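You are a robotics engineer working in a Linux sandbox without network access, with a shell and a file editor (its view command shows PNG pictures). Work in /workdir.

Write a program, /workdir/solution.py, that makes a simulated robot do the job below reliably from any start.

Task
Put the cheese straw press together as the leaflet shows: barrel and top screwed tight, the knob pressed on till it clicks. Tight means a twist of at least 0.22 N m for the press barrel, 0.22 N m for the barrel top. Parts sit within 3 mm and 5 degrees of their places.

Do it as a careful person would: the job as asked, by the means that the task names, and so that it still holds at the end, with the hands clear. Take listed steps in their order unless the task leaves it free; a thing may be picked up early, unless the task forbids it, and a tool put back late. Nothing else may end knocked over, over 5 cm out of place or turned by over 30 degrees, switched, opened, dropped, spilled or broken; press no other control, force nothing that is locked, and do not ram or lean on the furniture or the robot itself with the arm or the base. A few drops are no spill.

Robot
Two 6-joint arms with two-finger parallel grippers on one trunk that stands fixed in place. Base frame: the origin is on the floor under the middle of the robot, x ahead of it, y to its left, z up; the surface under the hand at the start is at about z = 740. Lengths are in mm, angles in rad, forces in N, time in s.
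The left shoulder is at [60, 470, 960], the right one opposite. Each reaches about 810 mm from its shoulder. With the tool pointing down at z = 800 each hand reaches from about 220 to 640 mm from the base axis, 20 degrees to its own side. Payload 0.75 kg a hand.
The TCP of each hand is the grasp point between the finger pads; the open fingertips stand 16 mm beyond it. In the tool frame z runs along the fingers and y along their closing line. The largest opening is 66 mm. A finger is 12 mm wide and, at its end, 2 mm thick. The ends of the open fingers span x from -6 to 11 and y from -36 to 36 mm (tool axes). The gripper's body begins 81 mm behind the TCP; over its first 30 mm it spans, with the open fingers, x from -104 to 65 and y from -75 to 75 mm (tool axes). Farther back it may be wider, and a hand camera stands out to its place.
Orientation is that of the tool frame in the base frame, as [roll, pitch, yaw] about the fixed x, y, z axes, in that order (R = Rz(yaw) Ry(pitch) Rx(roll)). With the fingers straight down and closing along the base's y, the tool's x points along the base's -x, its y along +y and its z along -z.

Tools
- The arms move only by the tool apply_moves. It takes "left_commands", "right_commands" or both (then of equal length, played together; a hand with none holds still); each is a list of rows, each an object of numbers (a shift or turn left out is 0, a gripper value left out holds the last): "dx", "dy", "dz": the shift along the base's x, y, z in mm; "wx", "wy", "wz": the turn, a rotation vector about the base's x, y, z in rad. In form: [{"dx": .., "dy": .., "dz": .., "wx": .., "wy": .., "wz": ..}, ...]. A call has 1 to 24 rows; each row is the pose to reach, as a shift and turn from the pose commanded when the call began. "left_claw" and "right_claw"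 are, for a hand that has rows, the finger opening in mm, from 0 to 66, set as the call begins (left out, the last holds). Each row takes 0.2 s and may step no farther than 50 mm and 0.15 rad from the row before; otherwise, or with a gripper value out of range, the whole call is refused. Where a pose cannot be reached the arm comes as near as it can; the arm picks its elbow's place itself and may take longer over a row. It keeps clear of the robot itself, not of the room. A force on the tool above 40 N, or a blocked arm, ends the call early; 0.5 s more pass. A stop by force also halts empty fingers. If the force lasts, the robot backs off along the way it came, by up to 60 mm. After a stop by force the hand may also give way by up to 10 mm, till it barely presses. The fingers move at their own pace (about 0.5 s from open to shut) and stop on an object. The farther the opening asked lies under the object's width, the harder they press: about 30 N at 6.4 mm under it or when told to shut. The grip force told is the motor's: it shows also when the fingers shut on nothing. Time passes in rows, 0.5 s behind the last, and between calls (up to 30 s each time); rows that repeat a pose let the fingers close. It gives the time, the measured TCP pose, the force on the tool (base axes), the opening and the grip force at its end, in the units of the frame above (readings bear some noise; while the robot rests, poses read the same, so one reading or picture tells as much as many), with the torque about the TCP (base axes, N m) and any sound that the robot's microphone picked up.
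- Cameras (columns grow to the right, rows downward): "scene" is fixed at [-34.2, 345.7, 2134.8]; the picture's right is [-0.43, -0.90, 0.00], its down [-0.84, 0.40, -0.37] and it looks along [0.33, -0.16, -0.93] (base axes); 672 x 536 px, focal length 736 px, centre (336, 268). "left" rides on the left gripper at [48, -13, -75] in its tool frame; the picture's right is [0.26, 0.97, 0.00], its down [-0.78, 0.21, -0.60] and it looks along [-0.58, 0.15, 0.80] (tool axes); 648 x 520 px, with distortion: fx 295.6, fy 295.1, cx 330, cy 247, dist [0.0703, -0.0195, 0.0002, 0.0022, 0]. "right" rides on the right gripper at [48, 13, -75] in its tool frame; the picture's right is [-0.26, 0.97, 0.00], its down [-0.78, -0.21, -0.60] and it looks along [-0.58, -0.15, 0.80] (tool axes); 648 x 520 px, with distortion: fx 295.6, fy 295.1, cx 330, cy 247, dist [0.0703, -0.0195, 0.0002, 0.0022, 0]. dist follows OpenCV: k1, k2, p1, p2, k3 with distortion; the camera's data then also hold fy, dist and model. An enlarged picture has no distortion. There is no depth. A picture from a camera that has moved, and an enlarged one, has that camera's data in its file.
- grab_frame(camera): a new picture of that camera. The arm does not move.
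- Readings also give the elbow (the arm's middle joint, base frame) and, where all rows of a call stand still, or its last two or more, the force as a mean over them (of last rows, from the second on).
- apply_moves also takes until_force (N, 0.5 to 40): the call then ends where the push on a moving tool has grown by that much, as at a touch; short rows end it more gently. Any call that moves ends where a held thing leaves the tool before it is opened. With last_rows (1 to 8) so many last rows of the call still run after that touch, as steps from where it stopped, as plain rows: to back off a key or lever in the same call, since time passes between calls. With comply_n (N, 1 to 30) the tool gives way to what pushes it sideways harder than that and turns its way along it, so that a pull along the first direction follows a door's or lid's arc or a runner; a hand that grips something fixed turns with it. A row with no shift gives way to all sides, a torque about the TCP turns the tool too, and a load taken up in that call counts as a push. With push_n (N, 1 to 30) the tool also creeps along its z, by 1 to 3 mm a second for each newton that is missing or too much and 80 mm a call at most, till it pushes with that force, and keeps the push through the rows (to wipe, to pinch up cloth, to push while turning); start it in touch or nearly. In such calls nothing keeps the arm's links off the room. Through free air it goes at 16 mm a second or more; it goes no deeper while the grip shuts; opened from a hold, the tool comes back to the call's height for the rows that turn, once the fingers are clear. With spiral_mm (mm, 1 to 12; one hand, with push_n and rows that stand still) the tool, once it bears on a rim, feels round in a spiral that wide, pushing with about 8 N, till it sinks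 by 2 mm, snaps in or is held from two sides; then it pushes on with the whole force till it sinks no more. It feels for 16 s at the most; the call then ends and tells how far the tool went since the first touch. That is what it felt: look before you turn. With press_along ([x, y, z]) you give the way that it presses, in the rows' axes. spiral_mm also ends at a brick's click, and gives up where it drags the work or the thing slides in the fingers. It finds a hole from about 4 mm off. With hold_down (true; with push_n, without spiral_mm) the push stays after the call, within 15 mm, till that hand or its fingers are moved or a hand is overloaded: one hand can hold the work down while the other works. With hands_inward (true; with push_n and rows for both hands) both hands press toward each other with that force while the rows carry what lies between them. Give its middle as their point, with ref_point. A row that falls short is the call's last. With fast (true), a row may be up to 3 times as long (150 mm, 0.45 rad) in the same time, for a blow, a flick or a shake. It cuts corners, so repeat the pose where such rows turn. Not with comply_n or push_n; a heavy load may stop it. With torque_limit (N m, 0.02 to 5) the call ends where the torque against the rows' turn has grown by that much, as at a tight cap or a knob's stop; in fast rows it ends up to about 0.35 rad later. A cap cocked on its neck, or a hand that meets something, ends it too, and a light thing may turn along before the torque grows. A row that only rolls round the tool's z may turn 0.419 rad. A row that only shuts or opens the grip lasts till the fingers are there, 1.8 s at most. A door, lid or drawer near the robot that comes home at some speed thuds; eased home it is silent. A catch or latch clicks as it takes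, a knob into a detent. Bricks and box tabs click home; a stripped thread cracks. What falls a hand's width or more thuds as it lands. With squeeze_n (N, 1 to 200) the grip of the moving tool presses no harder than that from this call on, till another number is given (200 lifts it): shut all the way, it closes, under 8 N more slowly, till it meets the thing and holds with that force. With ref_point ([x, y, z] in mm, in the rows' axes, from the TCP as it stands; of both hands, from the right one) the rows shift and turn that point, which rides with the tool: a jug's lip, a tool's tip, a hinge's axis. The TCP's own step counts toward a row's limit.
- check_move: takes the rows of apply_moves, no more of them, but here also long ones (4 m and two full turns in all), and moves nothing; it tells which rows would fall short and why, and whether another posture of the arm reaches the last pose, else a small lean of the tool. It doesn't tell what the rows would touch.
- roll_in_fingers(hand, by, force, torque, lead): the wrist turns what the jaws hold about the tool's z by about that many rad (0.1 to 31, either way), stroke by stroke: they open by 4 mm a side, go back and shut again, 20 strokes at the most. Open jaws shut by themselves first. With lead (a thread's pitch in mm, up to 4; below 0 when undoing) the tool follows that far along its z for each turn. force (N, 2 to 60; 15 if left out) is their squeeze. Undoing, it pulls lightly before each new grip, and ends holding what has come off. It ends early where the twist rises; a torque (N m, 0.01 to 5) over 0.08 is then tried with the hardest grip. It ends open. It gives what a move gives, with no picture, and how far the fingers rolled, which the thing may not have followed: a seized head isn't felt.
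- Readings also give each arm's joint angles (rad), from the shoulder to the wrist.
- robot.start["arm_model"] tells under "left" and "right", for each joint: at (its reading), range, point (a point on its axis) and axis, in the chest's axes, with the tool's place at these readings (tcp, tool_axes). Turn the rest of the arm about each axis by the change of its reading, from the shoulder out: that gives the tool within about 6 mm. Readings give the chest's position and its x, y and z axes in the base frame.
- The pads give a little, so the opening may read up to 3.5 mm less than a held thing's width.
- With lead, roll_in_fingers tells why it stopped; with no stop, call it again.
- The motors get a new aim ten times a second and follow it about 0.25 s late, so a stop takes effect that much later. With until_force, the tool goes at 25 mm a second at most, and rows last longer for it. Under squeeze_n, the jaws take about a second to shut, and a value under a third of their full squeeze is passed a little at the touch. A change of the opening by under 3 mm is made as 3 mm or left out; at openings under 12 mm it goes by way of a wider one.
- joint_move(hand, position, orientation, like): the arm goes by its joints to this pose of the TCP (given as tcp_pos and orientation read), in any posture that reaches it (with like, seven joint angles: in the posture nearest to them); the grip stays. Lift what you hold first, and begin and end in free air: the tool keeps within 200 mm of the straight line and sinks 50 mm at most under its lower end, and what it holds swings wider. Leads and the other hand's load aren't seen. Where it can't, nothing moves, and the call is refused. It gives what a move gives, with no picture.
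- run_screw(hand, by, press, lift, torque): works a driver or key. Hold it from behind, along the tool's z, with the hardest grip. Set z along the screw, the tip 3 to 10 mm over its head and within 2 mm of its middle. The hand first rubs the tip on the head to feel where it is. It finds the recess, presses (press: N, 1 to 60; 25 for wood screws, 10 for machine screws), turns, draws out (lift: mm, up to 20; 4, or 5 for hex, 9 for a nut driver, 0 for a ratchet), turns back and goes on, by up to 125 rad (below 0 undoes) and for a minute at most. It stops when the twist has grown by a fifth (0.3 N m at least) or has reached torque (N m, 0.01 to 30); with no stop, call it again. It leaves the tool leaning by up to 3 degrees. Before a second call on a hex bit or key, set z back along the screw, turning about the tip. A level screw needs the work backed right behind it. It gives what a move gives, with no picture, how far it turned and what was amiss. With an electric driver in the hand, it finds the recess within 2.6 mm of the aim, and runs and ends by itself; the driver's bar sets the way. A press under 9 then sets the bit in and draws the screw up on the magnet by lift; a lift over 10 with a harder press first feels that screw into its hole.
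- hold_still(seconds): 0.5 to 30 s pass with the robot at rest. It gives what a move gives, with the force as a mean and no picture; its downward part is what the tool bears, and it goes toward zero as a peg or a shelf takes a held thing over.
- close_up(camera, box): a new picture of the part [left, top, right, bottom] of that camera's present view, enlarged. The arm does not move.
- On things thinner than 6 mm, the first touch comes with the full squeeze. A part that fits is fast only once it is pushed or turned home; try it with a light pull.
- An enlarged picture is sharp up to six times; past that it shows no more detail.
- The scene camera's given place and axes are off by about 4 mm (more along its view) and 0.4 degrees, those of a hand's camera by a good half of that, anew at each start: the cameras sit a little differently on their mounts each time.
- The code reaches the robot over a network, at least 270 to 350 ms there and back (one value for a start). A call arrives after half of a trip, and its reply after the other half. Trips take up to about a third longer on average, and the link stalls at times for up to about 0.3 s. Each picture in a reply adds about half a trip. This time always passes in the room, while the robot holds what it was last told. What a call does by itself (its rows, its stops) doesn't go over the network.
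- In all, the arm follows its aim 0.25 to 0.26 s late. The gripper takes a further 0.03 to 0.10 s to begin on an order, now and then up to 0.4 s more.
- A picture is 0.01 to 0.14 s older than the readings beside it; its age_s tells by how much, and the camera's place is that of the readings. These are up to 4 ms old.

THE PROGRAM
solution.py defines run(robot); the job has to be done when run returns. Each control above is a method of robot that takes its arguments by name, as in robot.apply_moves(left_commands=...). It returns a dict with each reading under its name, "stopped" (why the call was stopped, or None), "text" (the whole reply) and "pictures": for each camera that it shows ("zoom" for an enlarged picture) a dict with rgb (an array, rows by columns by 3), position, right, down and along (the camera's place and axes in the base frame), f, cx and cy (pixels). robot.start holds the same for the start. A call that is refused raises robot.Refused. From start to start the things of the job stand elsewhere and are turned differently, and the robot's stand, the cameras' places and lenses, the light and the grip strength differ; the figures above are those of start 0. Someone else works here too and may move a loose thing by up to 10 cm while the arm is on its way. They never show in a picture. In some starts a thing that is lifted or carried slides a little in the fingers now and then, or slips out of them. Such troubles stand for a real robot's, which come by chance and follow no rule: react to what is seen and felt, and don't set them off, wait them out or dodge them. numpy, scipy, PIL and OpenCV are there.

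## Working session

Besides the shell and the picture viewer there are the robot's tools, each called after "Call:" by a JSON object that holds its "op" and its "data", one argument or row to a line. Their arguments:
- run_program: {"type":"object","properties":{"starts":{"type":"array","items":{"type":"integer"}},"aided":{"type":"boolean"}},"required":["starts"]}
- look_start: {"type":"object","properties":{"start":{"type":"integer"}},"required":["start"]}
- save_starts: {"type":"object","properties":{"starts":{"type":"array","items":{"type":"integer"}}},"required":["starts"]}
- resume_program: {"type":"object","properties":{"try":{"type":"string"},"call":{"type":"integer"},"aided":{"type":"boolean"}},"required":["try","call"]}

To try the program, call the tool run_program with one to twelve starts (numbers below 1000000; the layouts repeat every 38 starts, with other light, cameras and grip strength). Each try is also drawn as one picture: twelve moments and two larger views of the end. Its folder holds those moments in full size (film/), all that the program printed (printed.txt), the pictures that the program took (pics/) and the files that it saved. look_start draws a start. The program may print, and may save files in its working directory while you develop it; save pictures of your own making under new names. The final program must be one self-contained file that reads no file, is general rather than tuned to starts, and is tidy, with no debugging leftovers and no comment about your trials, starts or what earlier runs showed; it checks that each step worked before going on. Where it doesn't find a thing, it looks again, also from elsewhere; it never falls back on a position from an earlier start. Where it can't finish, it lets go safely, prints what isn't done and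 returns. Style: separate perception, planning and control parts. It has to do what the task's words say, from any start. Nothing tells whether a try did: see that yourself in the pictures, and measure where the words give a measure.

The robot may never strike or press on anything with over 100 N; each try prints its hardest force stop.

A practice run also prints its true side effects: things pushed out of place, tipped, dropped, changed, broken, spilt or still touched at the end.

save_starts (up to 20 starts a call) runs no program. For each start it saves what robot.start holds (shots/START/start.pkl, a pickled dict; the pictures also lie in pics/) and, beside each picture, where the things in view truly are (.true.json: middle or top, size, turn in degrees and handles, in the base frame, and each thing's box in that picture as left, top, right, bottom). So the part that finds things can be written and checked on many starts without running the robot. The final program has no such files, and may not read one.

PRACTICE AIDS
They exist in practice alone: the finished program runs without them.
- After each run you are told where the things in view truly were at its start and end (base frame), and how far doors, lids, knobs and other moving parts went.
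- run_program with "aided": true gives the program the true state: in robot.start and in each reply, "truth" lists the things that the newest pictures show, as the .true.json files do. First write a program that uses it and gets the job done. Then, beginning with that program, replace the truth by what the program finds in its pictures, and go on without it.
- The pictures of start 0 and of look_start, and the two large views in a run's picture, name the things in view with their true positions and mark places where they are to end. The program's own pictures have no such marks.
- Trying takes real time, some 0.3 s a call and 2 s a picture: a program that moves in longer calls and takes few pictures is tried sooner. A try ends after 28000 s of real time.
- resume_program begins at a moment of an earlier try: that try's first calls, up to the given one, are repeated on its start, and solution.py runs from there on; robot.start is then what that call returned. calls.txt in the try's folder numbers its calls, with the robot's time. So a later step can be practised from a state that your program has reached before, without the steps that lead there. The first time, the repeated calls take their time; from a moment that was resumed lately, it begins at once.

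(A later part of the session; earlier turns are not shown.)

```bash
cd /workdir && cat src/50_routes.py src/55_grasps.py
```

```text
# ======================================================================================
# Planning: clearance, routes and places to look from
# ======================================================================================

SIGHT = unit([-0.3, 0.0, 0.95])
WRIST_GAP = 0.3


class Space:
    """The room that one arm, with what it holds, has among given obstacles."""

    def __init__(self, arm, obstacles, opening=None, load=None):
        self.kin, self.obstacles = arm.kin, obstacles
        self.balls = hand_balls(arm.hand, arm.opening if opening is None else opening)
        if load is not None:
            self.balls = np.vstack([self.balls, np.c_[load, np.zeros(len(load))]])

    def clearance(self, path, obstacles=None):
        """The smallest gap, for each set of joints on a path."""
        upper, fore, hand = map(np.array, zip(*(arm_balls(self.kin, q, self.balls) for q in path)))
        balls = np.concatenate([upper[:, 3:], fore, hand], axis=1)
        gaps = [(obstacle.distance(balls[..., :3]) - balls[..., 3]).min(axis=1) for obstacle in obstacles or self.obstacles]
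        own = np.linalg.norm(hand[:, :, None, :3] - upper[:, None, :, :3], axis=-1)
        gaps.append((own - hand[:, :, None, 3] - upper[:, None, :, 3]).min(axis=(1, 2)))
        return np.min(gaps, axis=0)

    def is_free(self, path, margin):
        """Whether a path keeps the margin, which may be less only on the way from and to its ends."""
        tips = np.array([self.kin.forward(q)[:3, 3] for q in path])
        gaps = self.clearance(path)
        ramps = [gaps[end] - 1.5 + 0.2 * np.linalg.norm(tips - tips[end], axis=1) for end in (0, -1)]
        return bool(np.all(gaps >= np.minimum(margin, np.minimum(*ramps))))


def postures(kin, tool, near):
    """The usable ways to reach a pose, the one nearest to given joints first."""
    found = []
    for side in (1.0, -1.0):
        joints = kin.solve(tool, np.array([0.0, 0.0, 0.0, 0.0, side, 0.0]))
        if (joints is not None and kin.room(joints).min() > 0.03 and joints[2] > 0.42
                and abs(joints[4]) > WRIST_GAP and abs(joints[3]) < 2.0):
            found.append(joints)
    return sorted(found, key=lambda joints: travel_cost(near, joints))


def travel_cost(a, b):
    return float(np.abs(a - b) @ [1.0, 1.0, 1.0, 0.6, 0.6, 0.25]) + 2.0 * (a[4] * b[4] < 0)


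def straight_path(kin, begin, goal):
    """Joints along the straight way from given joints to a pose; None where the arm cannot follow it."""
    first = kin.forward(begin)
    step = difference(first, goal)
    count = int(max(norm(step[:3]) / 10.0, norm(step[3:]) / 0.06)) + 1
    path = [begin]
    for k in range(count):
        joints = kin.solve(blend(first, goal, (k + 1) / count), path[-1])
        if joints is None or kin.room(joints).min() < 0.0 or np.abs(joints - path[-1]).max() > 0.3:
            return None
        path.append(joints)
    return path[1:]


def joint_path(begin, end):
    """Even steps between two sets of joints; the wrist does not roll while it is nearly straight."""
    count = int(np.max(np.abs(end - begin) / [0.04, 0.04, 0.05, 0.1, 0.08, 0.15])) + 1
    path = np.linspace(begin, end, count + 1)[1:]
    bent = np.abs(path[:, 4]) > WRIST_GAP - 0.05
    if bent.any():
        path[:, [3, 5]] = begin[[3, 5]] + np.outer(np.cumsum(bent) / bent.sum(), (end - begin)[[3, 5]])
    return list(path)


def raised(kin, joints, rise):
    """A path that goes up by so much, drawing in towards the shoulder where the reach asks for it."""
    if rise == 0.0:
        return []
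    tool = kin.forward(joints)
    inward = unit((kin.shoulder - tool[:3, 3]) * [1.0, 1.0, 0.0])
    for share in (0.0, 0.3, 0.7):
        path = straight_path(kin, joints, shifted(tool, rise * (UP + share * inward)))
        if path is not None and path[-1][2] > min(0.35, joints[2]):
            return path
    return None


def plan_route(space, begin, end, margin=28.0):
    """A free path between two sets of joints: the lowest one that goes up, across and down."""
    kin = space.kin
    rises = sorted(itertools.product((0.0, 40.0, 90.0, 160.0, 240.0), repeat=2), key=sum)
    ups = {rise: raised(kin, begin, rise) for rise, _ in rises}
    downs = {rise: raised(kin, end, rise) for rise, _ in rises}
    detours = np.random.default_rng(0).normal(size=(8, 6)) * [0.3, 0.25, 0.25, 0.0, 0.0, 0.0] + [0, -0.45, 0.15, 0, 0, 0]
    for wanted in (margin, margin / 2.0):
        for detour in (None, *detours):
            for first, last in rises if detour is None else rises[::6]:
                if ups[first] is None or downs[last] is None:
                    continue
                head, tail = [begin] + ups[first], downs[last][::-1] + [end]
                stops = [head[-1], tail[0]]
                if detour is not None:
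                    stops.insert(1, np.clip((head[-1] + tail[0]) / 2.0 + detour, kin.low + 0.4, kin.high - 0.4))
                path = head + [q for a, b in zip(stops, stops[1:]) for q in joint_path(a, b)] + tail[1:]
                if space.is_free(path, wanted):
                    return path[1:]
    return None


def bearing(kin, point):
    return math.atan2(point[1] - kin.shoulder[1], point[0] - kin.shoulder[0])


def aimed_tool(kin, axes, target, distance):
    """The tool pose with these axes whose camera has the target in the part of its view that is free."""
    return pose(target - axes @ (SIGHT * distance + kin.mount[:3, 3]), axes)


def vantages(space, near, target, distance, tilts=(0.0, 0.25, 0.5, 0.75, -0.25), swings=(0.0, 0.5, -0.5, 1.0, -1.0)):
    """Free joints from which the hand's camera sees a target, the plainest first."""
    for swing, tilt in sorted(itertools.product(swings, tilts), key=lambda pair: abs(pair[0]) + abs(pair[1] - tilts[0])):
        axes = tool_axes(bearing(space.kin, target) + swing, tilt)
        for joints in postures(space.kin, aimed_tool(space.kin, axes, target, distance), near):
            if space.clearance([joints])[0] > 22.0:
                yield joints


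def leaflet_stations(space, sheet, count, seed):
    """Joints, as unlike each other as can be, from which the hand's camera sees the leaflet."""
    random = np.random.default_rng(seed)
    choices = []
    for _ in range(6000):
        target = transform(sheet, [random.uniform(-90.0, 90.0), random.uniform(110.0, 190.0), 0.0])
        axes = tool_axes(random.uniform(-1.3, 1.7), random.uniform(0.2, 1.5), random.uniform(-math.pi, math.pi))
        if (axes @ SIGHT) @ sheet[:3, 2] > -0.55:
            continue
        joints = space.kin.solve(aimed_tool(space.kin, axes, target, random.uniform(280.0, 540.0)))
        if (joints is not None and space.kin.room(joints).min() > 0.3 and joints[4] > 0.4 and abs(joints[3]) < 1.5
                and space.clearance([joints])[0] > 40.0):
            choices.append(joints)
            if len(choices) == 70:
                break
    if len(choices) < count:
        raise Trouble("there is no room to look at the leaflet")
    spots = np.array(choices) * [2.5, 2.0, 2.0, 1.2, 1.5, 0.6]
    chosen = [0]
    while len(chosen) < count:
        chosen.append(int(cdist(spots, spots[chosen]).min(axis=1).argmax()))
    return sorted((choices[k] for k in chosen), key=lambda joints: joints[5] - joints[3])


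def resting_joints(arm, obstacles, eye):
    """A folded posture off the table in which the arm hides least of it from the scene camera."""
    x, y, z = np.meshgrid(np.arange(280.0, 830.0, 60.0), np.arange(-350.0, 700.0, 60.0), (TABLE_Z, TABLE_Z + 150.0))
    watched = np.stack([x, y, z], axis=-1)[(z == TABLE_Z) | ((x > 680.0) & (y > -50.0) & (y < 520.0))]
    space = Space(arm, obstacles, 66.0)
    choices = [np.array([waist, lift, bend, 0.0, 1.55, 0.0]) for waist in (-0.9, -0.45, 0.0, 0.45)
               for lift, bend in ((-0.45, 1.95), (-0.6, 2.25))]
    choices = [joints for joints, gap in zip(choices, space.clearance(choices)) if gap > 25.0]
    return min(choices, key=lambda joints: 4.0 * joints[0] + np.sum(
        Balls(np.vstack(arm_balls(arm.kin, joints, space.balls))).hides(watched, eye)))


# ======================================================================================
# Planning: grasps, and places to set parts down
# ======================================================================================

DOWN_REACH = (290.0, 524.0)
STAND_OFF, LIFT = 70.0, 45.0
STANDING_LEANS, LYING_LEANS = (0.0, 0.3, 0.55, 0.8, 1.0), (0.8, 0.95, 1.1, 1.25, 1.4)
ANY_LEANS = np.arange(0.4, 2.81, 0.2)


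class Grip:
    """A part's width, and the heights on its axis at which the pads take it.

    There is one height for fitting it, some for moving it, and one for when it is upside down.
    Its weight is at the height of its balance.
    """

    def __init__(self, width, fitting, moving, balance, upturned=None, upturned_width=None):
        self.width, self.fitting, self.moving, self.balance = width, fitting, moving, balance
        self.upturned, self.upturned_width = upturned, upturned_width or width


GRIPS = {
    "ring": Grip(58.6, 27.0, (26.0, 20.0), 18.0, 9.0),
    "die": Grip(47.6, 14.0, (11.0, 13.0), 5.0, 1.0),
    "barrel": Grip(48.2, 100.0, (55.0, 40.0, 102.0), 57.0, 11.0),
    "plunger": Grip(10.0, 130.0, (60.0, 35.0, 85.0, 115.0, 145.0), 60.0, 6.0, 40.2),
    "yoke": Grip(59.8, 9.5, (10.0, 11.5), 5.0),
    "top": Grip(58.0, 14.0, (12.0, 14.0), 10.0, 3.0),
    "collar": Grip(26.0, 15.0, (11.0, 13.5), 9.0),
    "knob": Grip(39.8, 25.0, (22.0,), 20.0, 3.0, 22.0),
}


class Aim:
    """A tool pose, the straight way (a shift) back from it, and what speaks against it.

    Once it is checked, it also has its arm, and the joints at the far end of that way.
    """

    def __init__(self, cost, tool, back, **notes):
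        self.cost, self.tool, self.back, self.notes = cost, tool, back, notes
        self.arm = self.before = None


def posture_cost(joints, near):
    return (0.3 * travel_cost(near, joints) + 0.5 * abs(joints[3]) + 0.1 * abs(joints[5])
            + 2.0 * max(0.0, 0.75 - joints[2]) + 2.0 * max(0.0, 0.6 - abs(joints[4])))


def best_aim(arm, aims, space, shun=(), margin=0.4, usable=None):
    """The cheapest aim that the arm can go to through a space, best at some distance from things to shun."""
    ranked = cheapest_first((aim.cost + posture_cost(joints, arm.joints), aim, joints) for aim in aims
                            for joints in postures(arm.kin, aim.tool, arm.joints))
    best = None
    for cost, aim, joints in ranked[:400]:
        if best is not None and cost >= best.cost:
            break
        if space.clearance([joints])[0] < margin:
            continue
        path = straight_path(arm.kin, joints, shifted(aim.tool, aim.back))
        if path is None or path[-1][2] < 0.33 or min(abs(q[4]) for q in path) < WRIST_GAP - 0.05:
            continue
        path = [joints] + path[::-2]
        if space.clearance(path).min() < margin or (usable is not None and not usable(aim)):
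            continue
        if shun:
            cost += 0.3 * max(0.0, 12.0 - space.clearance(path, shun).min())
        if best is None or cost < best.cost:
            best = Aim(cost, aim.tool, aim.back, **aim.notes)
            best.arm, best.before = arm, path[1]
    return best


def squared_frame(part, kin):
    """The part's pose, spun so that its y axis is level, or the other way up if it is alike both ways."""
    frame = part.turned_over if part.name in ("collar", "yoke") and part.tilt > math.pi / 2.0 else part.frame
    if part.shape.wings is not None:
        return frame
    axis = frame[:3, 2]
    if abs(axis[2]) > 0.94:
        turn = rot_z(bearing(kin, part.middle)) @ rot_y(math.pi * (axis[2] < 0.0))
        return pose(frame[:3, 3], turn_onto(turn[:, 2], axis) @ turn)
    return pose(frame[:3, 3], rot_z(math.atan2(axis[1], axis[0])) @ rot_y(math.acos(axis[2])))


def grasp_aims(part, kin, leans, heights, width, turns=None):
    """Ways to close the fingers across a part's axis, leaning by so much from straight along it."""
    frames = [squared_frame(part, kin)]
    if part.name == "collar" and abs(frames[0][2, 2]) < 0.5:
        frames.append(Part(part.shape, frames[0]).turned_over)
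    if turns is None:
        turns = (np.radians([0, 20, -20, 40, -40, 180, 160, 200, 140, 220]) if part.shape.wings is not None
                 else np.radians(np.arange(0, 360, 15)))
    for frame, lean, height, turn, roll in itertools.product(frames, leans, heights, turns, (0.0, math.pi)):
        axes = tool_axes(turn, lean, roll)
        local = pose(UP * height - axes @ PAD, axes)
        tool = frame @ local
        if tool[2, 2] < -0.25 and (roll == 0.0 or abs(math.sin(lean)) > 0.01):
            slope = abs(frame[2, 2])
            cost = (2.5 * slope * abs(math.sin(lean)) + 5.0 * abs(tool[2, 1]) + 0.5 * (1.0 + tool[2, 2])
                    + 0.03 * (1.0 - slope) * abs(height - GRIPS[part.name].balance) + 0.2 * heights.index(height)
                    + (part.shape.wings is not None) * abs(math.sin(turn)))
            yield Aim(cost, tool, -STAND_OFF * tool[:3, 2], hold=inverse(local), height=height, width=width,
                      kind=(lean, height, roll))


def skewed(aims):
    """Grasps of a lying part, also spun a little about the vertical; the closing fingers swing the part along."""
    for aim in aims:
        pad = transform(aim.tool, PAD)
        for spin in (0.0, 0.2, -0.2, 0.4, -0.4) if abs(aim.tool[2, 1]) < 0.55 else (0.0,):
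            tool = pose(pad, rot_z(spin)) @ shifted(aim.tool, -pad)
            yield Aim(aim.cost + 4.0 * abs(spin), tool, rot_z(spin) @ aim.back, **aim.notes)


def opening_for(width):
    return min(66.0, width + 16.0)


def upright_tool(tool, hold, place):
    """The tool pose, as like a given one as can be, that has the held part upright with its foot at a place."""
    axes = turn_onto(tool[:3, :3] @ hold[:3, 2], UP) @ tool[:3, :3]
    return pose(place - axes @ hold[:3, 3], axes)


def placing_aims(kin, hold, place, back, cost=0.0, count=16):
    """The ways, spun about the vertical, to have a held part upright with its foot at a place."""
    closing = hold[1, :3]
    first = bearing(kin, place) + math.pi / 2.0 - math.atan2(closing[1], closing[0])
    for spin in first + np.arange(count) * 2.0 * math.pi / count:
        yield Aim(cost, pose(place, rot_z(spin)) @ inverse(hold), back, place=place)


def level_reach(kin, points):
    return np.linalg.norm((points - kin.shoulder)[..., :2], axis=-1)


def free_spots(world, part, kin, others, farthest=DOWN_REACH[1]):
    """Flat and free places for a part, best where a hand can take it from above, and what speaks against each."""
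    spots = table_grid(TABLE_Z, np.maximum(world.table_low + [55.0, 120.0], [285.0, -450.0]),
                       (620.0, world.table_high[1] - 150.0), 18.0).reshape(-1, 3)
    edge = world.board_gap(spots)
    spots[edge < 0.0, 2] += BOARD_SIZE[2]
    reach = level_reach(kin, spots)
    room = np.min([other.distance(spots + height * UP) - 35.0 * (other.rims[:, 2].max() > TABLE_Z + 90.0)
                   for other in others for height in (8.0, 40.0)] + [world.leaflet.distance(spots + 20.0 * UP) - 40.0], axis=0)
    room -= part.shape.span
    good = (reach > DOWN_REACH[0]) & (reach < farthest) & (np.abs(edge) > part.shape.radius + 14.0) & (room > 28.0)
    cost = (0.003 * np.linalg.norm(spots - part.middle, axis=1) + 0.03 * np.maximum(0.0, 70.0 - room)
            + 0.02 * np.maximum(0.0, 60.0 - np.abs(edge)) + 0.5 * (edge < 0.0)
            + 0.008 * np.maximum(0.0, world.table_low[0] + 130.0 - spots[:, 0])
            + 0.02 * np.maximum(0.0, reach - DOWN_REACH[1]))
    return cheapest_first(zip(cost[good], spots[good]))


def cheapest_first(entries):
    return sorted(entries, key=lambda entry: entry[0])


def plan_standing(arm, hold, spots, space, shun=()):
    """How an arm can stand a part, held in this way, on one of some spots, and draw its fingers back."""
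    def can_leave(aim):
        return bool(postures(arm.kin, shifted(aim.tool, -50.0 * aim.tool[:3, 2]), arm.joints))

    longest = 595.0 + arm.kin.HAND * math.hypot(hold[2, 0], hold[2, 1])
    spots = [entry for entry in spots if level_reach(arm.kin, entry[1]) < longest]
    spots = spots[:24] + spots[24::len(spots) // 32 + 1]
    for first in range(0, len(spots), 8):
        aims = [aim for cost, spot in spots[first:first + 8] for aim in placing_aims(arm.kin, hold, spot, LIFT * UP, cost, 12)]
        best = best_aim(arm, aims, space, shun, usable=can_leave)
        if best is not None:
            return best
    return None


def laying_aims(world, part, hold, spots, others):
    """Ways to put a held part on its side, or else upside down, flat and clear of others over some spots."""
    shape, roll = part.shape, rot_z(-math.atan2(hold[2, 1], hold[2, 0]))
    for tilt, turn in itertools.product((shape.lying, math.pi), np.arange(16) * math.pi / 8.0):
        axes = rot_z(turn) @ rot_y(tilt) @ roll
        for cost, spot in spots[::len(spots) // 30 + 1] if axes[2] @ hold[2, :3] < -0.25 else ():
            foot = spot - axes[:, 2] * GRIPS[part.name].balance
            laid = Part(shape, pose([foot[0], foot[1], spot[2] - (shape.rims @ axes[2]).min()], axes))
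            rims = laid.rims[::3]
            room = min(other.distance(rims).min() for other in [*others, world.leaflet])
            edge = world.board_gap(rims) * math.copysign(1.0, world.board_gap(spot))
            if room > 25.0 and edge.min() > 6.0 and world.on_table(rims, 45.0).all():
                yield Aim(0.5 * cost + 0.03 * max(0.0, 70.0 - room) + 5.0 * (tilt == math.pi),
                          laid.frame @ inverse(hold), LIFT * UP, laid=laid)


def holder_aims(kin, site):
    """Ways for a hand to hold the barrel from the side, under its flange."""
    for swing, tilt, height in itertools.product(np.linspace(-0.9, 0.9, 13), (1.5, 1.42), (82.0, 76.0, 88.0)):
        axes = tool_axes(bearing(kin, site) + swing, tilt)
        yield Aim(abs(swing) + 3.0 * (1.5 - tilt) + 0.05 * abs(height - 82.0),
                  pose(site + height * UP - axes @ PAD, axes), -STAND_OFF * axes[:, 2], height=height)


def taking_aims(frame, giving_tool, grip):
    """Ways to take a part by its top from a hand that holds its foot, with the fingers crosswise."""
    closing = frame[:3, :3].T @ giving_tool[:3, 1]
    for turn in math.atan2(closing[1], closing[0]) + np.array([0.0, math.pi]):
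        local = pose(UP * grip.fitting - tool_axes(turn) @ PAD, tool_axes(turn))
        yield Aim(0.0, frame @ local, STAND_OFF * frame[:3, 2], hold=inverse(local), height=grip.fitting, width=grip.width)


def giving_aims(hold, taker):
    """Ways to hold a part out in the air between the arms, its top towards the taker."""
    for x, z, side, spin in itertools.product((370.0, 300.0, 440.0), (1050.0, 1130.0), (0.0, 0.4, -0.4), range(12)):
        axis = heading(side + math.copysign(math.pi / 2.0, taker.kin.shoulder[1]))
        frame = pose([x, 0.0, z], turn_onto(UP, axis) @ rot_z(spin * math.pi / 6.0))
        tool = frame @ inverse(hold)
        yield Aim(abs(side) + abs(x - 370.0) / 300.0 + (z - 1050.0) / 300.0, tool, -STAND_OFF * tool[:3, 2], frame=frame)
```

```bash
cd /workdir && cat src/60_control.py
```

```text
# ======================================================================================
# Control: the arms
# ======================================================================================

ROW_KEYS = ("dx", "dy", "dz", "wx", "wy", "wz")
STIFFNESS = np.array([43.0, 265.0, 227.0, 10.4, 37.0, 10.4])
JOINT_SCATTER = np.array([0.001, 0.003, 0.002, 0.0015, 0.0015, 0.0015])
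AIM_DRIFT = np.array([0.6] * 3 + [0.0015] * 3)
FAST, BRISK, SLOW, CREEP, TURN = (40.0, 0.125), (22.0, 0.08), (8.0, 0.04), (2.0, 0.012), (20.0, 0.14)


class Arm:
    """One arm's readings and its aim, which has to lead the soft joints by their sag and friction."""

    def __init__(self, rig, hand):
        self.rig, self.hand = rig, hand
        self.nominal = Kinematics(rig.robot.start, hand)
        self.kin = Kinematics(rig.robot.start, hand)
        self.held = self.hold = self.resting = None
        self.wide = self.width = 66.0
        self.friction_trim = np.zeros(6)
        self.read(rig.robot.start)
        self.lose_aim()

    def read(self, reply):
        rough = np.array(reply[self.hand + "_joint angles"])[Kinematics.REAL_JOINTS]
        read = pose(reply[self.hand + "_tcp_pos"], from_rpy(reply[self.hand + "_orientation"]))
        weight = np.array([0.01] * 3 + [1.0] * 3)
        self.joints = rough + np.linalg.lstsq(
            np.vstack([self.nominal.jacobian(rough) * weight[:, None], np.eye(6)]),
            np.concatenate([difference(self.nominal.forward(rough), read) * weight, np.zeros(6)]), rcond=None)[0]
        self.force = np.array(reply.get(self.hand + "_mean force", reply[self.hand + "_ft_force"]))
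        self.torque = np.array(reply[self.hand + "_torque"])
        self.opening = reply[self.hand + "_opening"]
        if self.held is not None:
            self.held.frame = self.tool @ self.hold

    @property
    def tool(self):
        return self.kin.forward(self.joints)

    def body(self, joints):
        return np.vstack(arm_balls(self.kin, joints, hand_balls(self.hand, self.opening)))

    def lose_aim(self):
        """After a stop the aim is known only as far as the readings tell."""
        self.aim = self.joints + self.lead(self.joints, np.zeros(6))
        self.doubt = np.diag([12.0] * 3 + [0.03] * 3) ** 2

    def lead(self, joints, direction):
        """How far the aim has to lie ahead of joints that move in this direction."""
        load = self.kin.weight_torques(joints)
        sag = np.array([0.0, -0.005 - 0.0026 * load[1], -0.0055, -0.012 * load[3], 0.0015 - 0.011 * load[4], 0.0])
        friction = np.array([0.0025, 0.006 + 0.002 * abs(load[1]), 0.0075, 0.0028, 0.0036, 0.0028])
        return sag + (friction + self.friction_trim) * direction

    def strain(self, joints, force, point=None):
        """The further lead with which the tool pushes with a force (N) at a point."""
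        return self.kin.jacobian(joints, point)[:3].T @ np.asarray(force, float) / 1000.0 / STIFFNESS

    def send(self, aims, claw=None):
        """Play aims as rows, with more rows where a step is too long."""
        poses = [self.nominal.forward(self.aim)]
        steps = [self.aim]
        for aim in aims:
            step = difference(poses[-1], self.nominal.forward(aim))
            count = int(max(norm(step[:3]) / 47.0, norm(step[3:]) / 0.145)) + 1
            steps += list(np.linspace(steps[-1], aim, count + 1)[1:])
            poses += [self.nominal.forward(q) for q in steps[-count:]]
        options = {} if claw is None else {self.hand + "_claw": float(np.clip(claw, 0.0, 66.0))}
        for first in range(0, len(steps) - 1, 24):
            rows = [dict(zip(ROW_KEYS, map(float, difference(poses[first], p)))) for p in poses[first + 1:first + 25]]
            reply = self.rig.call("apply_moves", **{self.hand + "_commands": rows}, **options)
            if reply["stopped"]:
                self.lose_aim()
                if "now the measured one" in reply["text"]:
                    self.aim = self.joints.copy()
                raise Trouble("the %s hand was stopped: %s" % (self.hand, reply["stopped"]))
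            self.aim = steps[first + len(rows)]

    def pace_path(self, path, pace):
        """Joints along a path, one for each row, gathering and losing speed gently."""
        poses = [self.nominal.forward(q) for q in path]
        steps = [difference(a, b) for a, b in zip(poses, poses[1:])]
        cost = [max(norm(s[:3]) / pace[0], norm(s[3:]) / pace[1], np.abs(b - a).max() / (1.5 * pace[1]), 1e-6)
                for s, a, b in zip(steps, path, path[1:])]
        along = np.concatenate([[0.0], np.cumsum(cost)])
        for count in itertools.count(1):
            speeds = np.minimum(1.0, np.minimum(0.5 * np.arange(1, count + 1), 0.3 * np.arange(count, 0, -1)))
            if speeds.sum() >= along[-1]:
                marks = np.cumsum(speeds) * along[-1] / speeds.sum()
                return np.array([np.interp(marks, along, column) for column in np.array(path).T]).T

    def follow(self, path, pace=FAST, claw=None, rest=2, free=True, push=None):
        """Take the joints along a path from where they are; in free air, learn from where they end."""
        begin = self.joints
        rows = self.pace_path([begin] + list(path), pace)
        direction, turning_point, aims = np.zeros(6), begin.copy(), []
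        for joints in rows:
            moved = joints - turning_point
            fresh = np.abs(moved) > 0.0015
            direction[fresh] = np.sign(moved[fresh])
            turning_point[fresh] = joints[fresh]
            aims.append(joints + self.lead(joints, direction) + (0.0 if push is None else self.strain(joints, push)))
        self.send(aims + aims[-1:] * rest, claw)
        if free and rest > 0:
            self.learn(rows[-1] - self.joints, direction, np.ptp(np.vstack([begin, rows]), axis=0))

    def learn(self, shortfall, direction, travel):
        """Book what the joints fell short by on the aim, and a little of it on their friction."""
        self.doubt += np.diag(AIM_DRIFT * (0.15 + min(travel.max() / 0.3, 1.0))) ** 2
        jacobian = self.nominal.jacobian(self.joints)
        inverted = np.linalg.pinv(jacobian, 1e-5)
        doubt = inverted @ self.doubt @ inverted.T
        gain = doubt @ np.linalg.inv(doubt + np.diag(np.where(travel > 0.012, JOINT_SCATTER, 4.0 * JOINT_SCATTER)) ** 2)
        self.aim = self.aim - gain @ shortfall
        self.doubt = jacobian @ (doubt - gain @ doubt) @ jacobian.T
        left_over = np.clip(shortfall - gain @ shortfall, -0.004, 0.004)
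        self.friction_trim = np.clip(self.friction_trim + 0.2 * (travel > 0.012) * direction * left_over, -0.002, 0.004)

    def joints_for(self, tool, near):
        joints = self.kin.solve(tool, near)
        if joints is None:
            raise Trouble("the place is beyond the %s hand's reach" % self.hand)
        return joints

    def straight(self, *goals):
        """Joints along straight ways from pose to pose."""
        path = [self.joints]
        for goal in goals:
            piece = straight_path(self.kin, path[-1], goal)
            if piece is None:
                raise Trouble("the %s hand cannot go straight on from here" % self.hand)
            path += piece
        return path[1:]

    def glide(self, goal, pace=BRISK, **options):
        self.follow(self.straight(goal), pace, **options)

    def line_up(self, goal, way, tolerance=0.8):
        """Come to a pose along a way, again from a little back until the readings agree with it."""
        self.follow(self.straight(shifted(goal, -12.0 * way), goal), BRISK)
        for _ in range(3):
            error = (goal - self.tool)[:3, 3]
            if norm(np.cross(error, way)) < tolerance and abs(error @ way) < 2.0:
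                break
            self.doubt += np.diag(1.5 * AIM_DRIFT) ** 2
            self.follow(self.straight(shifted(goal, -10.0 * way), goal), SLOW)

    def advance(self, goal, way, beyond=0.0, pace=SLOW):
        """Go on to a pose, aiming beyond it, where something may be in the way; tells by how much it fell short."""
        self.glide(shifted(goal, beyond * way), pace, free=False)
        return float((goal - self.tool)[:3, 3] @ way)

    def bear_down(self, goals, force):
        """Play poses, one a row, while the push downwards goes over to a force (N) as it is read."""
        joints = self.joints
        slack = self.aim - joints - self.lead(joints, np.zeros(6))
        unit_push = self.strain(joints, -UP)
        jacobian = self.kin.jacobian(joints)
        present = jacobian[2] @ slack / (jacobian[2] @ unit_push)
        wanted = present + force - self.force[2]
        aims = []
        for goal, push in zip(goals, np.linspace(present, wanted, len(goals) + 1)[1:]):
            joints = self.joints_for(shifted(goal, UP * (self.tool[2, 3] - goal[2, 3])), joints)
            aims.append(joints + self.lead(joints, np.zeros(6)) + push * unit_push)
        self.send(aims + aims[-1:] * 2)

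    def feel_in(self, goal):
        """Feel round for the way down to a pose, pressing lightly; tells whether the tool got lower."""
        for radius in (1.5, 2.5, 3.5, 4.5):
            level = shifted(goal, UP * (self.tool[2, 3] - goal[2, 3]))
            circle = [shifted(level, radius * heading(turn)) for turn in np.linspace(0.0, 2 * math.pi, 9)]
            self.follow(self.straight(*circle, level), CREEP, free=False, push=-3.0 * UP)
            if self.advance(goal, -UP, 2.0) < 3.0:
                return True
        return False

    def back_off(self, way, length):
        """Go straight along a way, as much of the length as the arm can."""
        for share in (1.0, 0.7, 0.4, 0.2):
            path = straight_path(self.kin, self.joints, shifted(self.tool, share * length * way))
            if path is not None and path[-1][2] > min(0.3, self.joints[2] - 0.05):
                return self.follow(path, BRISK, rest=1)

    def set_claw(self, opening):
        """Open or shut the fingers while the arm stays where it is, without strain."""
        rows = 3 + int(abs(self.opening - opening) / 25.0)
        self.send([self.joints + self.lead(self.joints, np.zeros(6))] * rows, opening)

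    def grip(self, width):
        """Shut the fingers; tells whether they met something of this width."""
        self.set_claw(0.0)
        for _ in range(2):
            if self.opening > width + 1.5:
                self.set_claw(0.0)
        return width - 4.5 < self.opening < width + 2.0

    def let_go(self):
        self.held = None
        self.set_claw(self.wide)
        if self.opening < self.wide - 3.0:
            self.set_claw(self.wide)


class Rig:
    """The link to the robot: its arms, its cameras and its microphone."""

    def __init__(self, robot):
        self.robot = robot
        self.arms = {hand: Arm(self, hand) for hand in HANDS}
        self.scene_error = np.eye(4)
        self.reply = robot.start
        self.wood = {}
        self.sounds = []

    def call(self, tool, **arguments):
        self.reply = getattr(self.robot, tool)(**arguments)
        for arm in self.arms.values():
            arm.read(self.reply)
        self.sounds += [line for line in self.reply["text"].splitlines() if line.startswith("heard")]
        return self.reply

    def camera_frame(self, camera):
        if camera == "scene":
            return picture_pose(self.robot.start["pictures"]["scene"]) @ self.scene_error
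        return self.arms[camera].tool @ self.arms[camera].kin.mount

    def look(self, camera, points=None, margin=0.0):
        """A picture, enlarged to take in just these points and a margin (mm) round them."""
        lens = self.robot.start["pictures"][camera]
        if points is None:
            picture = undistorted(self.robot.grab_frame(camera=camera)["pictures"][camera])
        else:
            box = zoom_box(lens, transform(inverse(self.camera_frame(camera)), np.atleast_2d(points)), margin)
            picture = self.robot.close_up(camera=camera, box=box)["pictures"]["zoom"]
        if camera == "scene":
            view = View(picture, camera)
            view.frame = view.read_frame @ self.scene_error
        else:
            arm = self.arms[camera]
            view = View(picture, camera, arm.nominal, arm.joints)
            place_view(view, arm.kin)
            cover_fingers(view, arm.opening)
        view.wood = self.wood.get(camera)
        return view
```

```bash
cd /workdir && cat src/65_cell.py
```

```text
# ======================================================================================
# Control: getting about, looking for things and handling loose parts
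# ======================================================================================

class Cell:
    """The two arms at the table.  One works at a time; the other rests unless it holds something."""

    def __init__(self, robot):
        self.rig, self.world = Rig(robot), World()
        self.left, self.right = self.arms = [self.rig.arms[hand] for hand in HANDS]
        self.page = None
        self.last_seen = {}
        for arm in self.arms:
            arm.resting = resting_joints(arm, self.world.obstacles(), self.rig.camera_frame("scene")[:3, 3])

    # ---- getting about ----

    def other(self, arm):
        return self.right if arm is self.left else self.left

    def space(self, arm, opening=None, but=(), laden=True, now=False):
        """The room for an arm: as it is now, or once the other arm has made way."""
        other = self.other(arm)
        body = Balls(other.body(other.joints if now or other.held is not None else other.resting))
        load = transform(arm.hold, arm.held.shape.rims) if laden and arm.held is not None else None
        return Space(arm, self.world.obstacles([*but, arm.held]) + [body], opening, load)

    def neighbours(self, *but):
        return [part for part in self.world.parts.values() if part.frame is not None and part not in but]

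    def crowd(self, part):
        return [other for other in self.neighbours(part) if other.distance(part.rims).min() < 60.0]

    def go(self, arm, joints, claw=None):
        path = plan_route(self.space(arm, max(claw or 0.0, arm.opening), now=True), arm.joints, joints)
        if path is None:
            raise Trouble("there is no free way for the %s arm" % arm.hand)
        arm.follow(path, claw=claw, rest=3)

    def rest(self, arm):
        if np.abs(arm.joints - arm.resting).max() > 0.08:
            self.go(arm, arm.resting)

    def travel(self, arm, joints, claw=None):
        if self.other(arm).held is None:
            self.rest(self.other(arm))
        self.go(arm, joints, claw)

    def go_and_see(self, arm, point, distances, **options):
        """Take a hand's camera to where it sees a point, from the least distance that there is room for."""
        for distance in distances:
            for joints in vantages(self.space(arm, 66.0), arm.joints, point, distance, **options):
                self.travel(arm, joints, 66.0)
                return True
        return False

    def go_near(self, point, distances):
        """Have the nearer free hand see a point; gives its arm, or None."""
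        def effort(arm):
            return norm(point - arm.kin.shoulder) + 0.3 * norm(point - arm.tool[:3, 3])

        return next((arm for arm in sorted(self.arms, key=effort)
                     if arm.held is None and self.go_and_see(arm, point, distances)), None)

    # ---- finding out where things are ----

    def calibrate(self):
        """Look at the leaflet from many postures, and work out the arms' and cameras' errors from that."""
        for arm in self.arms:
            self.rest(arm)
        whole = self.rig.look("scene")
        sheet = guess_leaflet(whole)
        corners = [[x * LEAFLET_WIDTH, y * LEAFLET_LENGTH, 0.0] for x in (-0.5, 0.5) for y in (0.0, 1.0)]
        reference = self.rig.look("scene", transform(sheet, corners), 40.0)
        views = []
        for attempt in range(3):
            for arm in self.arms:
                for joints in leaflet_stations(self.space(arm), sheet, 10, attempt):
                    with contextlib.suppress(Trouble):
                        self.travel(arm, joints)
                        views.append(self.rig.look(arm.hand))
            matches = match_print(reference, views, sheet)
            if min(sum(match[0].camera == hand for match in matches) for hand in HANDS) < 6:
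                continue
            self.rig.scene_error, page, misfit = calibrate(reference, matches, {a.hand: a.kin for a in self.arms}, sheet)
            if misfit < 0.4:
                whole.frame = whole.read_frame @ self.rig.scene_error
                self.place_leaflet(centre_leaflet(page, [match[0] for match in matches] + [whole]))
                return
        raise Trouble("the cameras could not be calibrated on the leaflet")

    def place_leaflet(self, page):
        self.page = page
        self.world.leaflet = Block(page @ pose([0.0, LEAFLET_LENGTH / 2.0, -100.0]),
                                   [LEAFLET_WIDTH + 20.0, LEAFLET_LENGTH + 20.0, 210.0])

    def wide_look(self, camera, points=None, margin=0.0):
        """A picture to search in, with the arms and the leaflet left out."""
        view = self.rig.look(camera, points, margin)
        view.cover(leaflet_corners(self.page))
        for arm in self.arms:
            if arm.hand != camera:
                view.cover_balls(arm.body(arm.joints))
        return view

    def scene_views(self):
        for arm in self.arms:
            self.rest(arm)
        return [self.wide_look("scene", [x, y, TABLE_Z + 20.0], 170.0) for x in (370.0, 620.0)
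                for y in (-280.0, 0.0, 280.0, 560.0)]

    def hand_view(self, point, distances, points=None, margin=0.0):
        """A picture of a place by the nearer free hand, in a list that is empty if neither gets there."""
        arm = self.go_near(point, distances)
        return [] if arm is None else [self.wide_look(arm.hand, points, margin)]

    def survey(self):
        """Find the table, the boards and all the parts."""
        views = self.scene_views()
        for arm, places in ((self.right, ((340, -200), (600, -200), (330, 0))),
                            (self.left, ((340, 500), (600, 500), (600, 150), (340, 150)))):
            for x, y in places:
                point = np.array([x, y, TABLE_Z])
                swing = bearing(arm.kin, point)
                if self.go_and_see(arm, point, (400.0,), swings=(-swing, 0.0, -swing / 2.0)):
                    views.append(self.wide_look(arm.hand))
        self.rig.wood = wood_shades(views)
        for view in views:
            view.wood = self.rig.wood[view.camera]
        self.world.table_low, self.world.table_high = find_table(views)
        self.world.boards = find_boards(views, self.world)
        self.search(views)

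    def lose(self, part):
        self.last_seen[part.name], part.frame = part.middle, None

    def search(self, views=()):
        """Look, from more and more places, until every part is found."""
        views, tried, area = list(views), [], None
        for attempt in range(16):
            missing = [name for name, part in self.world.parts.items() if part.frame is None]
            for name, fit in find_parts(missing, views, self.world, area).items() if views else ():
                if merit(fit) < SURE_FIT:
                    views += self.hand_view(fit.part.middle, (230.0, 300.0, 380.0), fit.part.rims, 30.0)
                    fit = refit(fit.part, views[-1:], self.world)
                if fit is not None and merit(fit) > POOR_FIT:
                    self.world.parts[name].frame = fit.part.frame
                    missing.remove(name)
            if not missing:
                return
            if attempt % 6 == 2:
                views, area = views[-4:] + self.scene_views(), None
            else:
                tried.append(least_seen(views, self.world, self.last_seen.get(missing[0]), tried))
                views += self.hand_view(tried[-1], (340.0, 420.0))
                area = (tried[-1][:2] - 240.0, tried[-1][:2] + 240.0)
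        raise Trouble("the %s cannot be found" % " and the ".join(missing))

    def inspect(self, arm, part):
        """Look closely at a part; if it has gone, search for it.  Tells whether it lay where it was thought to."""
        view = self.rig.look(arm.hand, part.rims, 14.0)
        fit = refit(part, [view], self.world, self.crowd(part))
        if fit is not None:
            part.frame = fit.part.frame
            return True
        self.lose(part)
        self.search()
        return norm(part.middle - self.last_seen[part.name]) < 6.0

    def measure_hold(self, arm):
        """See how the part lies in the fingers."""
        self.check_hold(arm)
        view = self.rig.look(arm.hand, arm.held.rims, 10.0)
        view.doubt = 0.1
        fit = fit_held(arm.held, view)
        if fit.score > 0.33:
            arm.hold = inverse(view.tool) @ fit.part.frame
            arm.held.frame = arm.tool @ arm.hold

    def check_hold(self, arm):
        if arm.held is not None and arm.opening < arm.width - 6.0:
            part, arm.held = arm.held, None
            self.lose(part)
            raise Trouble("the %s has slipped out of the fingers" % part.name)

    # ---- handling loose parts ----

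    def plan_grasp(self, arm, part, aims, width, usable=None):
        shun = self.neighbours(part) + self.world.boards * bool(part.rims[:, 2].min() < TABLE_Z + 5.0)
        return best_aim(arm, aims, self.space(arm, opening_for(width)), shun, usable=usable)

    def plan_fitting_grasp(self, part):
        """The left hand's grasp from straight above the part's top, with which it is put on."""
        grip = GRIPS[part.name]
        if squared_frame(part, self.left.kin)[2, 2] < 0.75:
            return None
        return self.plan_grasp(self.left, part, grasp_aims(part, self.left.kin, (0.0,), (grip.fitting,), grip.width), grip.width)

    def plan_moving_grasp(self, part, spots):
        """A grasp by either hand after which the part can be stood on one of some spots, or be handed over."""
        grip, upright = GRIPS[part.name], squared_frame(part, self.left.kin)[2, 2]
        plans = []
        for arm in self.arms:
            if upright < -0.75 and grip.upturned is not None:
                aims = grasp_aims(part, arm.kin, [math.pi - lean for lean in STANDING_LEANS[:4]], (grip.upturned,),
                                  grip.upturned_width)
                plans.append(self.plan_grasp(arm, part, aims, grip.upturned_width))
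                continue
            space, known = self.space(arm, opening_for(grip.width), but=[part]), {}

            def can_stand(aim):
                if aim.notes["kind"] not in known:
                    known[aim.notes["kind"]] = plan_standing(arm, aim.notes["hold"], spots, space) is not None
                return known[aim.notes["kind"]]

            heights = grip.moving if upright < 0.75 or part.name != "plunger" else (grip.fitting,) + grip.moving
            aims = grasp_aims(part, arm.kin, STANDING_LEANS if upright > 0.75 else LYING_LEANS, heights, grip.width)
            plans.append(self.plan_grasp(arm, part, aims, grip.width, can_stand))
        return min(filter(None, plans), key=lambda plan: plan.cost, default=None)

    def plan_any_grasp(self, part):
        """A grasp from whichever side a hand gets at the part."""
        grip = GRIPS[part.name]
        choices = [(grip.moving, grip.width)] + [((grip.upturned,), grip.upturned_width)] * (grip.upturned is not None)
        plans = [self.plan_grasp(arm, part, skewed(grasp_aims(part, arm.kin, ANY_LEANS, heights, width)), width)
                 for arm in self.arms for heights, width in choices]
        return min(filter(None, plans), key=lambda plan: plan.cost, default=None)

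    def look_closely(self, part):
        """Go and see a part with the nearer free hand."""
        arm = self.go_near(part.middle, (170.0, 230.0, 300.0))
        if arm is not None:
            self.inspect(arm, part)

    def pick(self, part, planner):
        """Go to the part, look at it again and take it, as a planner says; gives the arm, or None for no grasp."""
        def is_near(plan):
            return (plan is not None and plan.arm is arm and np.abs(plan.before - arm.joints).max() < 0.3
                    and norm((arm.tool - arm.kin.forward(plan.before))[:3, 3]) < 14.0)

        for _ in range(6):
            grasp = planner()
            if grasp is None:
                return None
            arm = grasp.arm
            arm.wide = opening_for(grasp.notes["width"])
            self.travel(arm, grasp.before, arm.wide)
            if not self.inspect(arm, part):
                continue
            grasp = planner()
            if is_near(grasp) and self.close_in(part, grasp):
                arm.follow(raised(arm.kin, arm.joints, LIFT) or raised(arm.kin, arm.joints, LIFT / 3.0) or [arm.joints], BRISK)
                self.check_hold(arm)
                return arm
        raise Trouble("the %s does not stay where it is seen" % part.name)

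    def close_in(self, part, grasp, watch=True):
        """From just before a grasp, go in and shut the fingers; False if a last look shows that the part has gone."""
        arm, way = grasp.arm, -unit(grasp.back)
        arm.line_up(shifted(grasp.tool, -28.0 * way), way, 1.0)
        if watch and not is_still_there(part, self.rig.look(arm.hand, part.rims, 14.0), self.crowd(part)):
            arm.back_off(-way, STAND_OFF - 28.0)
            return False
        short = arm.advance(grasp.tool, way)
        if short > 1.5:
            short = arm.advance(grasp.tool, way, min(short + 1.0, 4.0))
        if short > 4.0:
            raise Trouble("the fingers do not get round the %s" % part.name)
        if not arm.grip(grasp.notes["width"]):
            raise Trouble("the fingers shut to %.0f mm on the %s" % (arm.opening, part.name))
        slip = transform(inverse(arm.tool), grasp.tool[:3, 3]) * [1.0, 0.0, 1.0]
        arm.held, arm.hold, arm.width = part, shifted(grasp.notes["hold"], slip), arm.opening
        part.frame = arm.tool @ arm.hold
        return True

    def spots_for(self, part, arm=None):
        return free_spots(self.world, part, (arm or self.left).kin, self.neighbours(part))

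    def halfway_spots(self, part):
        """Places for a part that is taken towards the left hand in more than one go."""
        kin = self.left.kin
        stands = part.tilt < 0.3 and all(arm.held is not part for arm in self.arms)
        return free_spots(self.world, part, kin, self.neighbours(part), level_reach(kin, part.middle) - 50.0 if stands else 1e3)

    def stand(self, arm, spots):
        """Stand the held part upright on one of some spots, and let go of it."""
        part = arm.held
        self.measure_hold(arm)
        space = self.space(arm, arm.wide, laden=False)
        plans = (plan_standing(arm, arm.hold, [(cost, spot + gap * UP) for cost, spot in choice], space, self.neighbours(part))
                 for choice in (spots, self.halfway_spots(part)) for gap in (0.0, 2.5, 5.0))
        plan = next(filter(None, plans), None)
        if plan is None:
            raise Trouble("there is no way to stand the %s up" % part.name)
        self.travel(arm, plan.before)
        self.measure_hold(arm)
        self.set_down(arm, upright_tool(arm.tool, arm.hold, plan.notes["place"]))
        part.stand_at(np.append(part.frame[:2, 3], self.world.floors(part.middle, 0.0)[0]))

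    def plan_laying(self, arm):
        """How to lay the held part down, best so that the hand can then take it the right way to stand it up."""
        part, grip = arm.held, GRIPS[arm.held.name]
        space = self.space(arm, arm.wide, laden=False)

        def can_take(aim):
            aims = grasp_aims(aim.notes["laid"], arm.kin, LYING_LEANS[1:2], grip.moving[:1], grip.width, (0.0, math.pi))
            return best_aim(arm, aims, space) is not None

        aims = list(laying_aims(self.world, part, arm.hold, self.spots_for(part, arm), self.neighbours(part)))
        return best_aim(arm, aims, space, self.neighbours(part), usable=can_take) or best_aim(arm, aims, space, margin=-3.0)

    def lay_down(self, arm):
        self.measure_hold(arm)
        part, plan = arm.held, self.plan_laying(arm)
        if plan is None:
            raise Trouble("there is no place to lay the %s down" % part.name)
        self.travel(arm, plan.before)
        self.measure_hold(arm)
        laid = plan.notes["laid"]
        axes = turn_onto(part.frame[:3, 2], laid.frame[:3, 2]) @ part.frame[:3, :3]
        self.set_down(arm, pose(laid.frame[:3, 3], axes) @ inverse(arm.hold))

    def set_down(self, arm, tool):
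        arm.line_up(shifted(tool, 12.0 * UP), -UP, 3.0)
        if arm.advance(tool, -UP, 1.5) > 1.0:
            arm.advance(tool, -UP, 4.0)
        self.release(arm)

    def release(self, arm):
        self.check_hold(arm)
        arm.let_go()
        arm.back_off(-arm.tool[:3, 2], STAND_OFF)

    def hand_over(self, giver):
        """Pass a part that is held by its foot to the other hand, which takes it by its top."""
        part, taker = giver.held, self.other(giver)
        grip = GRIPS[part.name]
        taker.wide = opening_for(grip.width)

        def plan_taking(frame, tool):
            return best_aim(taker, taking_aims(frame, tool, grip), Space(taker, self.world.obstacles([part]), taker.wide))

        self.measure_hold(giver)
        plan = best_aim(giver, giving_aims(giver.hold, taker), self.space(giver), margin=30.0,
                        usable=lambda aim: plan_taking(aim.notes["frame"], aim.tool) is not None)
        if plan is None:
            raise Trouble("there is no way to hand the %s over" % part.name)
        self.travel(giver, plan.before)
        giver.glide(plan.tool)
        for _ in range(2):
            self.measure_hold(giver)
            grasp = plan_taking(part.frame, giver.tool)
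            if grasp is None:
                raise Trouble("the other hand cannot reach the %s" % part.name)
            self.travel(taker, grasp.before, taker.wide)
        fit = Fit(part, [self.rig.look(taker.hand, part.rims, 10.0)], pose_spread(1.5, 0.02)).settle(ROUGH_REACHES[3:])
        self.close_in(part, (fit.score > 0.4 and plan_taking(fit.part.frame, giver.tool)) or grasp, watch=False)
        self.release(giver)
        self.rest(giver)

    def restand(self, part, spots):
        """Stand a part upright on one of the spots that a function gives, or get a step nearer to that.

        Tells whether the part could be taken at all.
        """
        for choice in (spots, lambda: self.halfway_spots(part)):
            arm = self.pick(part, lambda: self.plan_moving_grasp(part, choice()))
            if arm is not None:
                if arm.hold[2, 2] > 0.5:
                    self.hand_over(arm)
                    arm = self.other(arm)
                self.stand(arm, choice())
                return True
        arm = self.pick(part, lambda: self.plan_any_grasp(part)) if 0.7 < part.tilt < 2.4 else None
        if arm is not None:
            self.lay_down(arm)
        return arm is not None

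    def shift_aside(self, part, loose):
        """Stand the loose part that lies nearest to a part elsewhere."""
        others = [other for other in loose if other is not part]
        nearest = min(others, key=lambda other: other.distance(part.rims).min(), default=None)
        if nearest is None or nearest.distance(part.rims).min() > 150.0 or not self.restand(
                nearest, lambda: [entry for entry in self.spots_for(nearest) if min(
                    norm(entry[1] - other.middle) for other in (part, nearest)) > 140.0]):
            raise Trouble("there is no way to get at the %s" % part.name)

    @staticmethod
    def is_covered(part, loose):
        """Whether another loose part leans on this one."""
        return any(other is not part and other.tilt > 0.1 and other.distance(part.rims).min() < 4.0
                   and other.middle[2] > part.middle[2] for other in loose)

    def fetch(self, part, loose):
        """Get a part into the left hand, held from straight above its top."""
        for attempt in range(6):
            covered = self.is_covered(part, loose)
            if not covered and self.pick(part, lambda: self.plan_fitting_grasp(part)):
                return
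            if not covered and self.restand(part, lambda: self.spots_for(part)):
                continue
            if attempt % 2 == 0:
                self.look_closely(part)
            else:
                self.shift_aside(part, loose)
        raise Trouble("the %s cannot be taken from above" % part.name)

    def recover(self):
        """Get both hands empty and clear, and find again what has been lost."""
        self.rig.call("hold_still", seconds=0.8)
        for arm in self.arms:
            with contextlib.suppress(Trouble):
                self.check_hold(arm)
            if arm.held is None:
                arm.let_go()
            if self.space(arm, laden=False).clearance([arm.joints])[0] < 25.0 or arm.held is not None:
                arm.back_off(UP if arm.held is not None else -arm.tool[:3, 2], STAND_OFF)
        for arm in self.arms:
            if arm.held is not None:
                try:
                    self.stand(arm, self.spots_for(arm.held))
                except Trouble:
                    self.check_hold(arm)
                    self.lay_down(arm)
```

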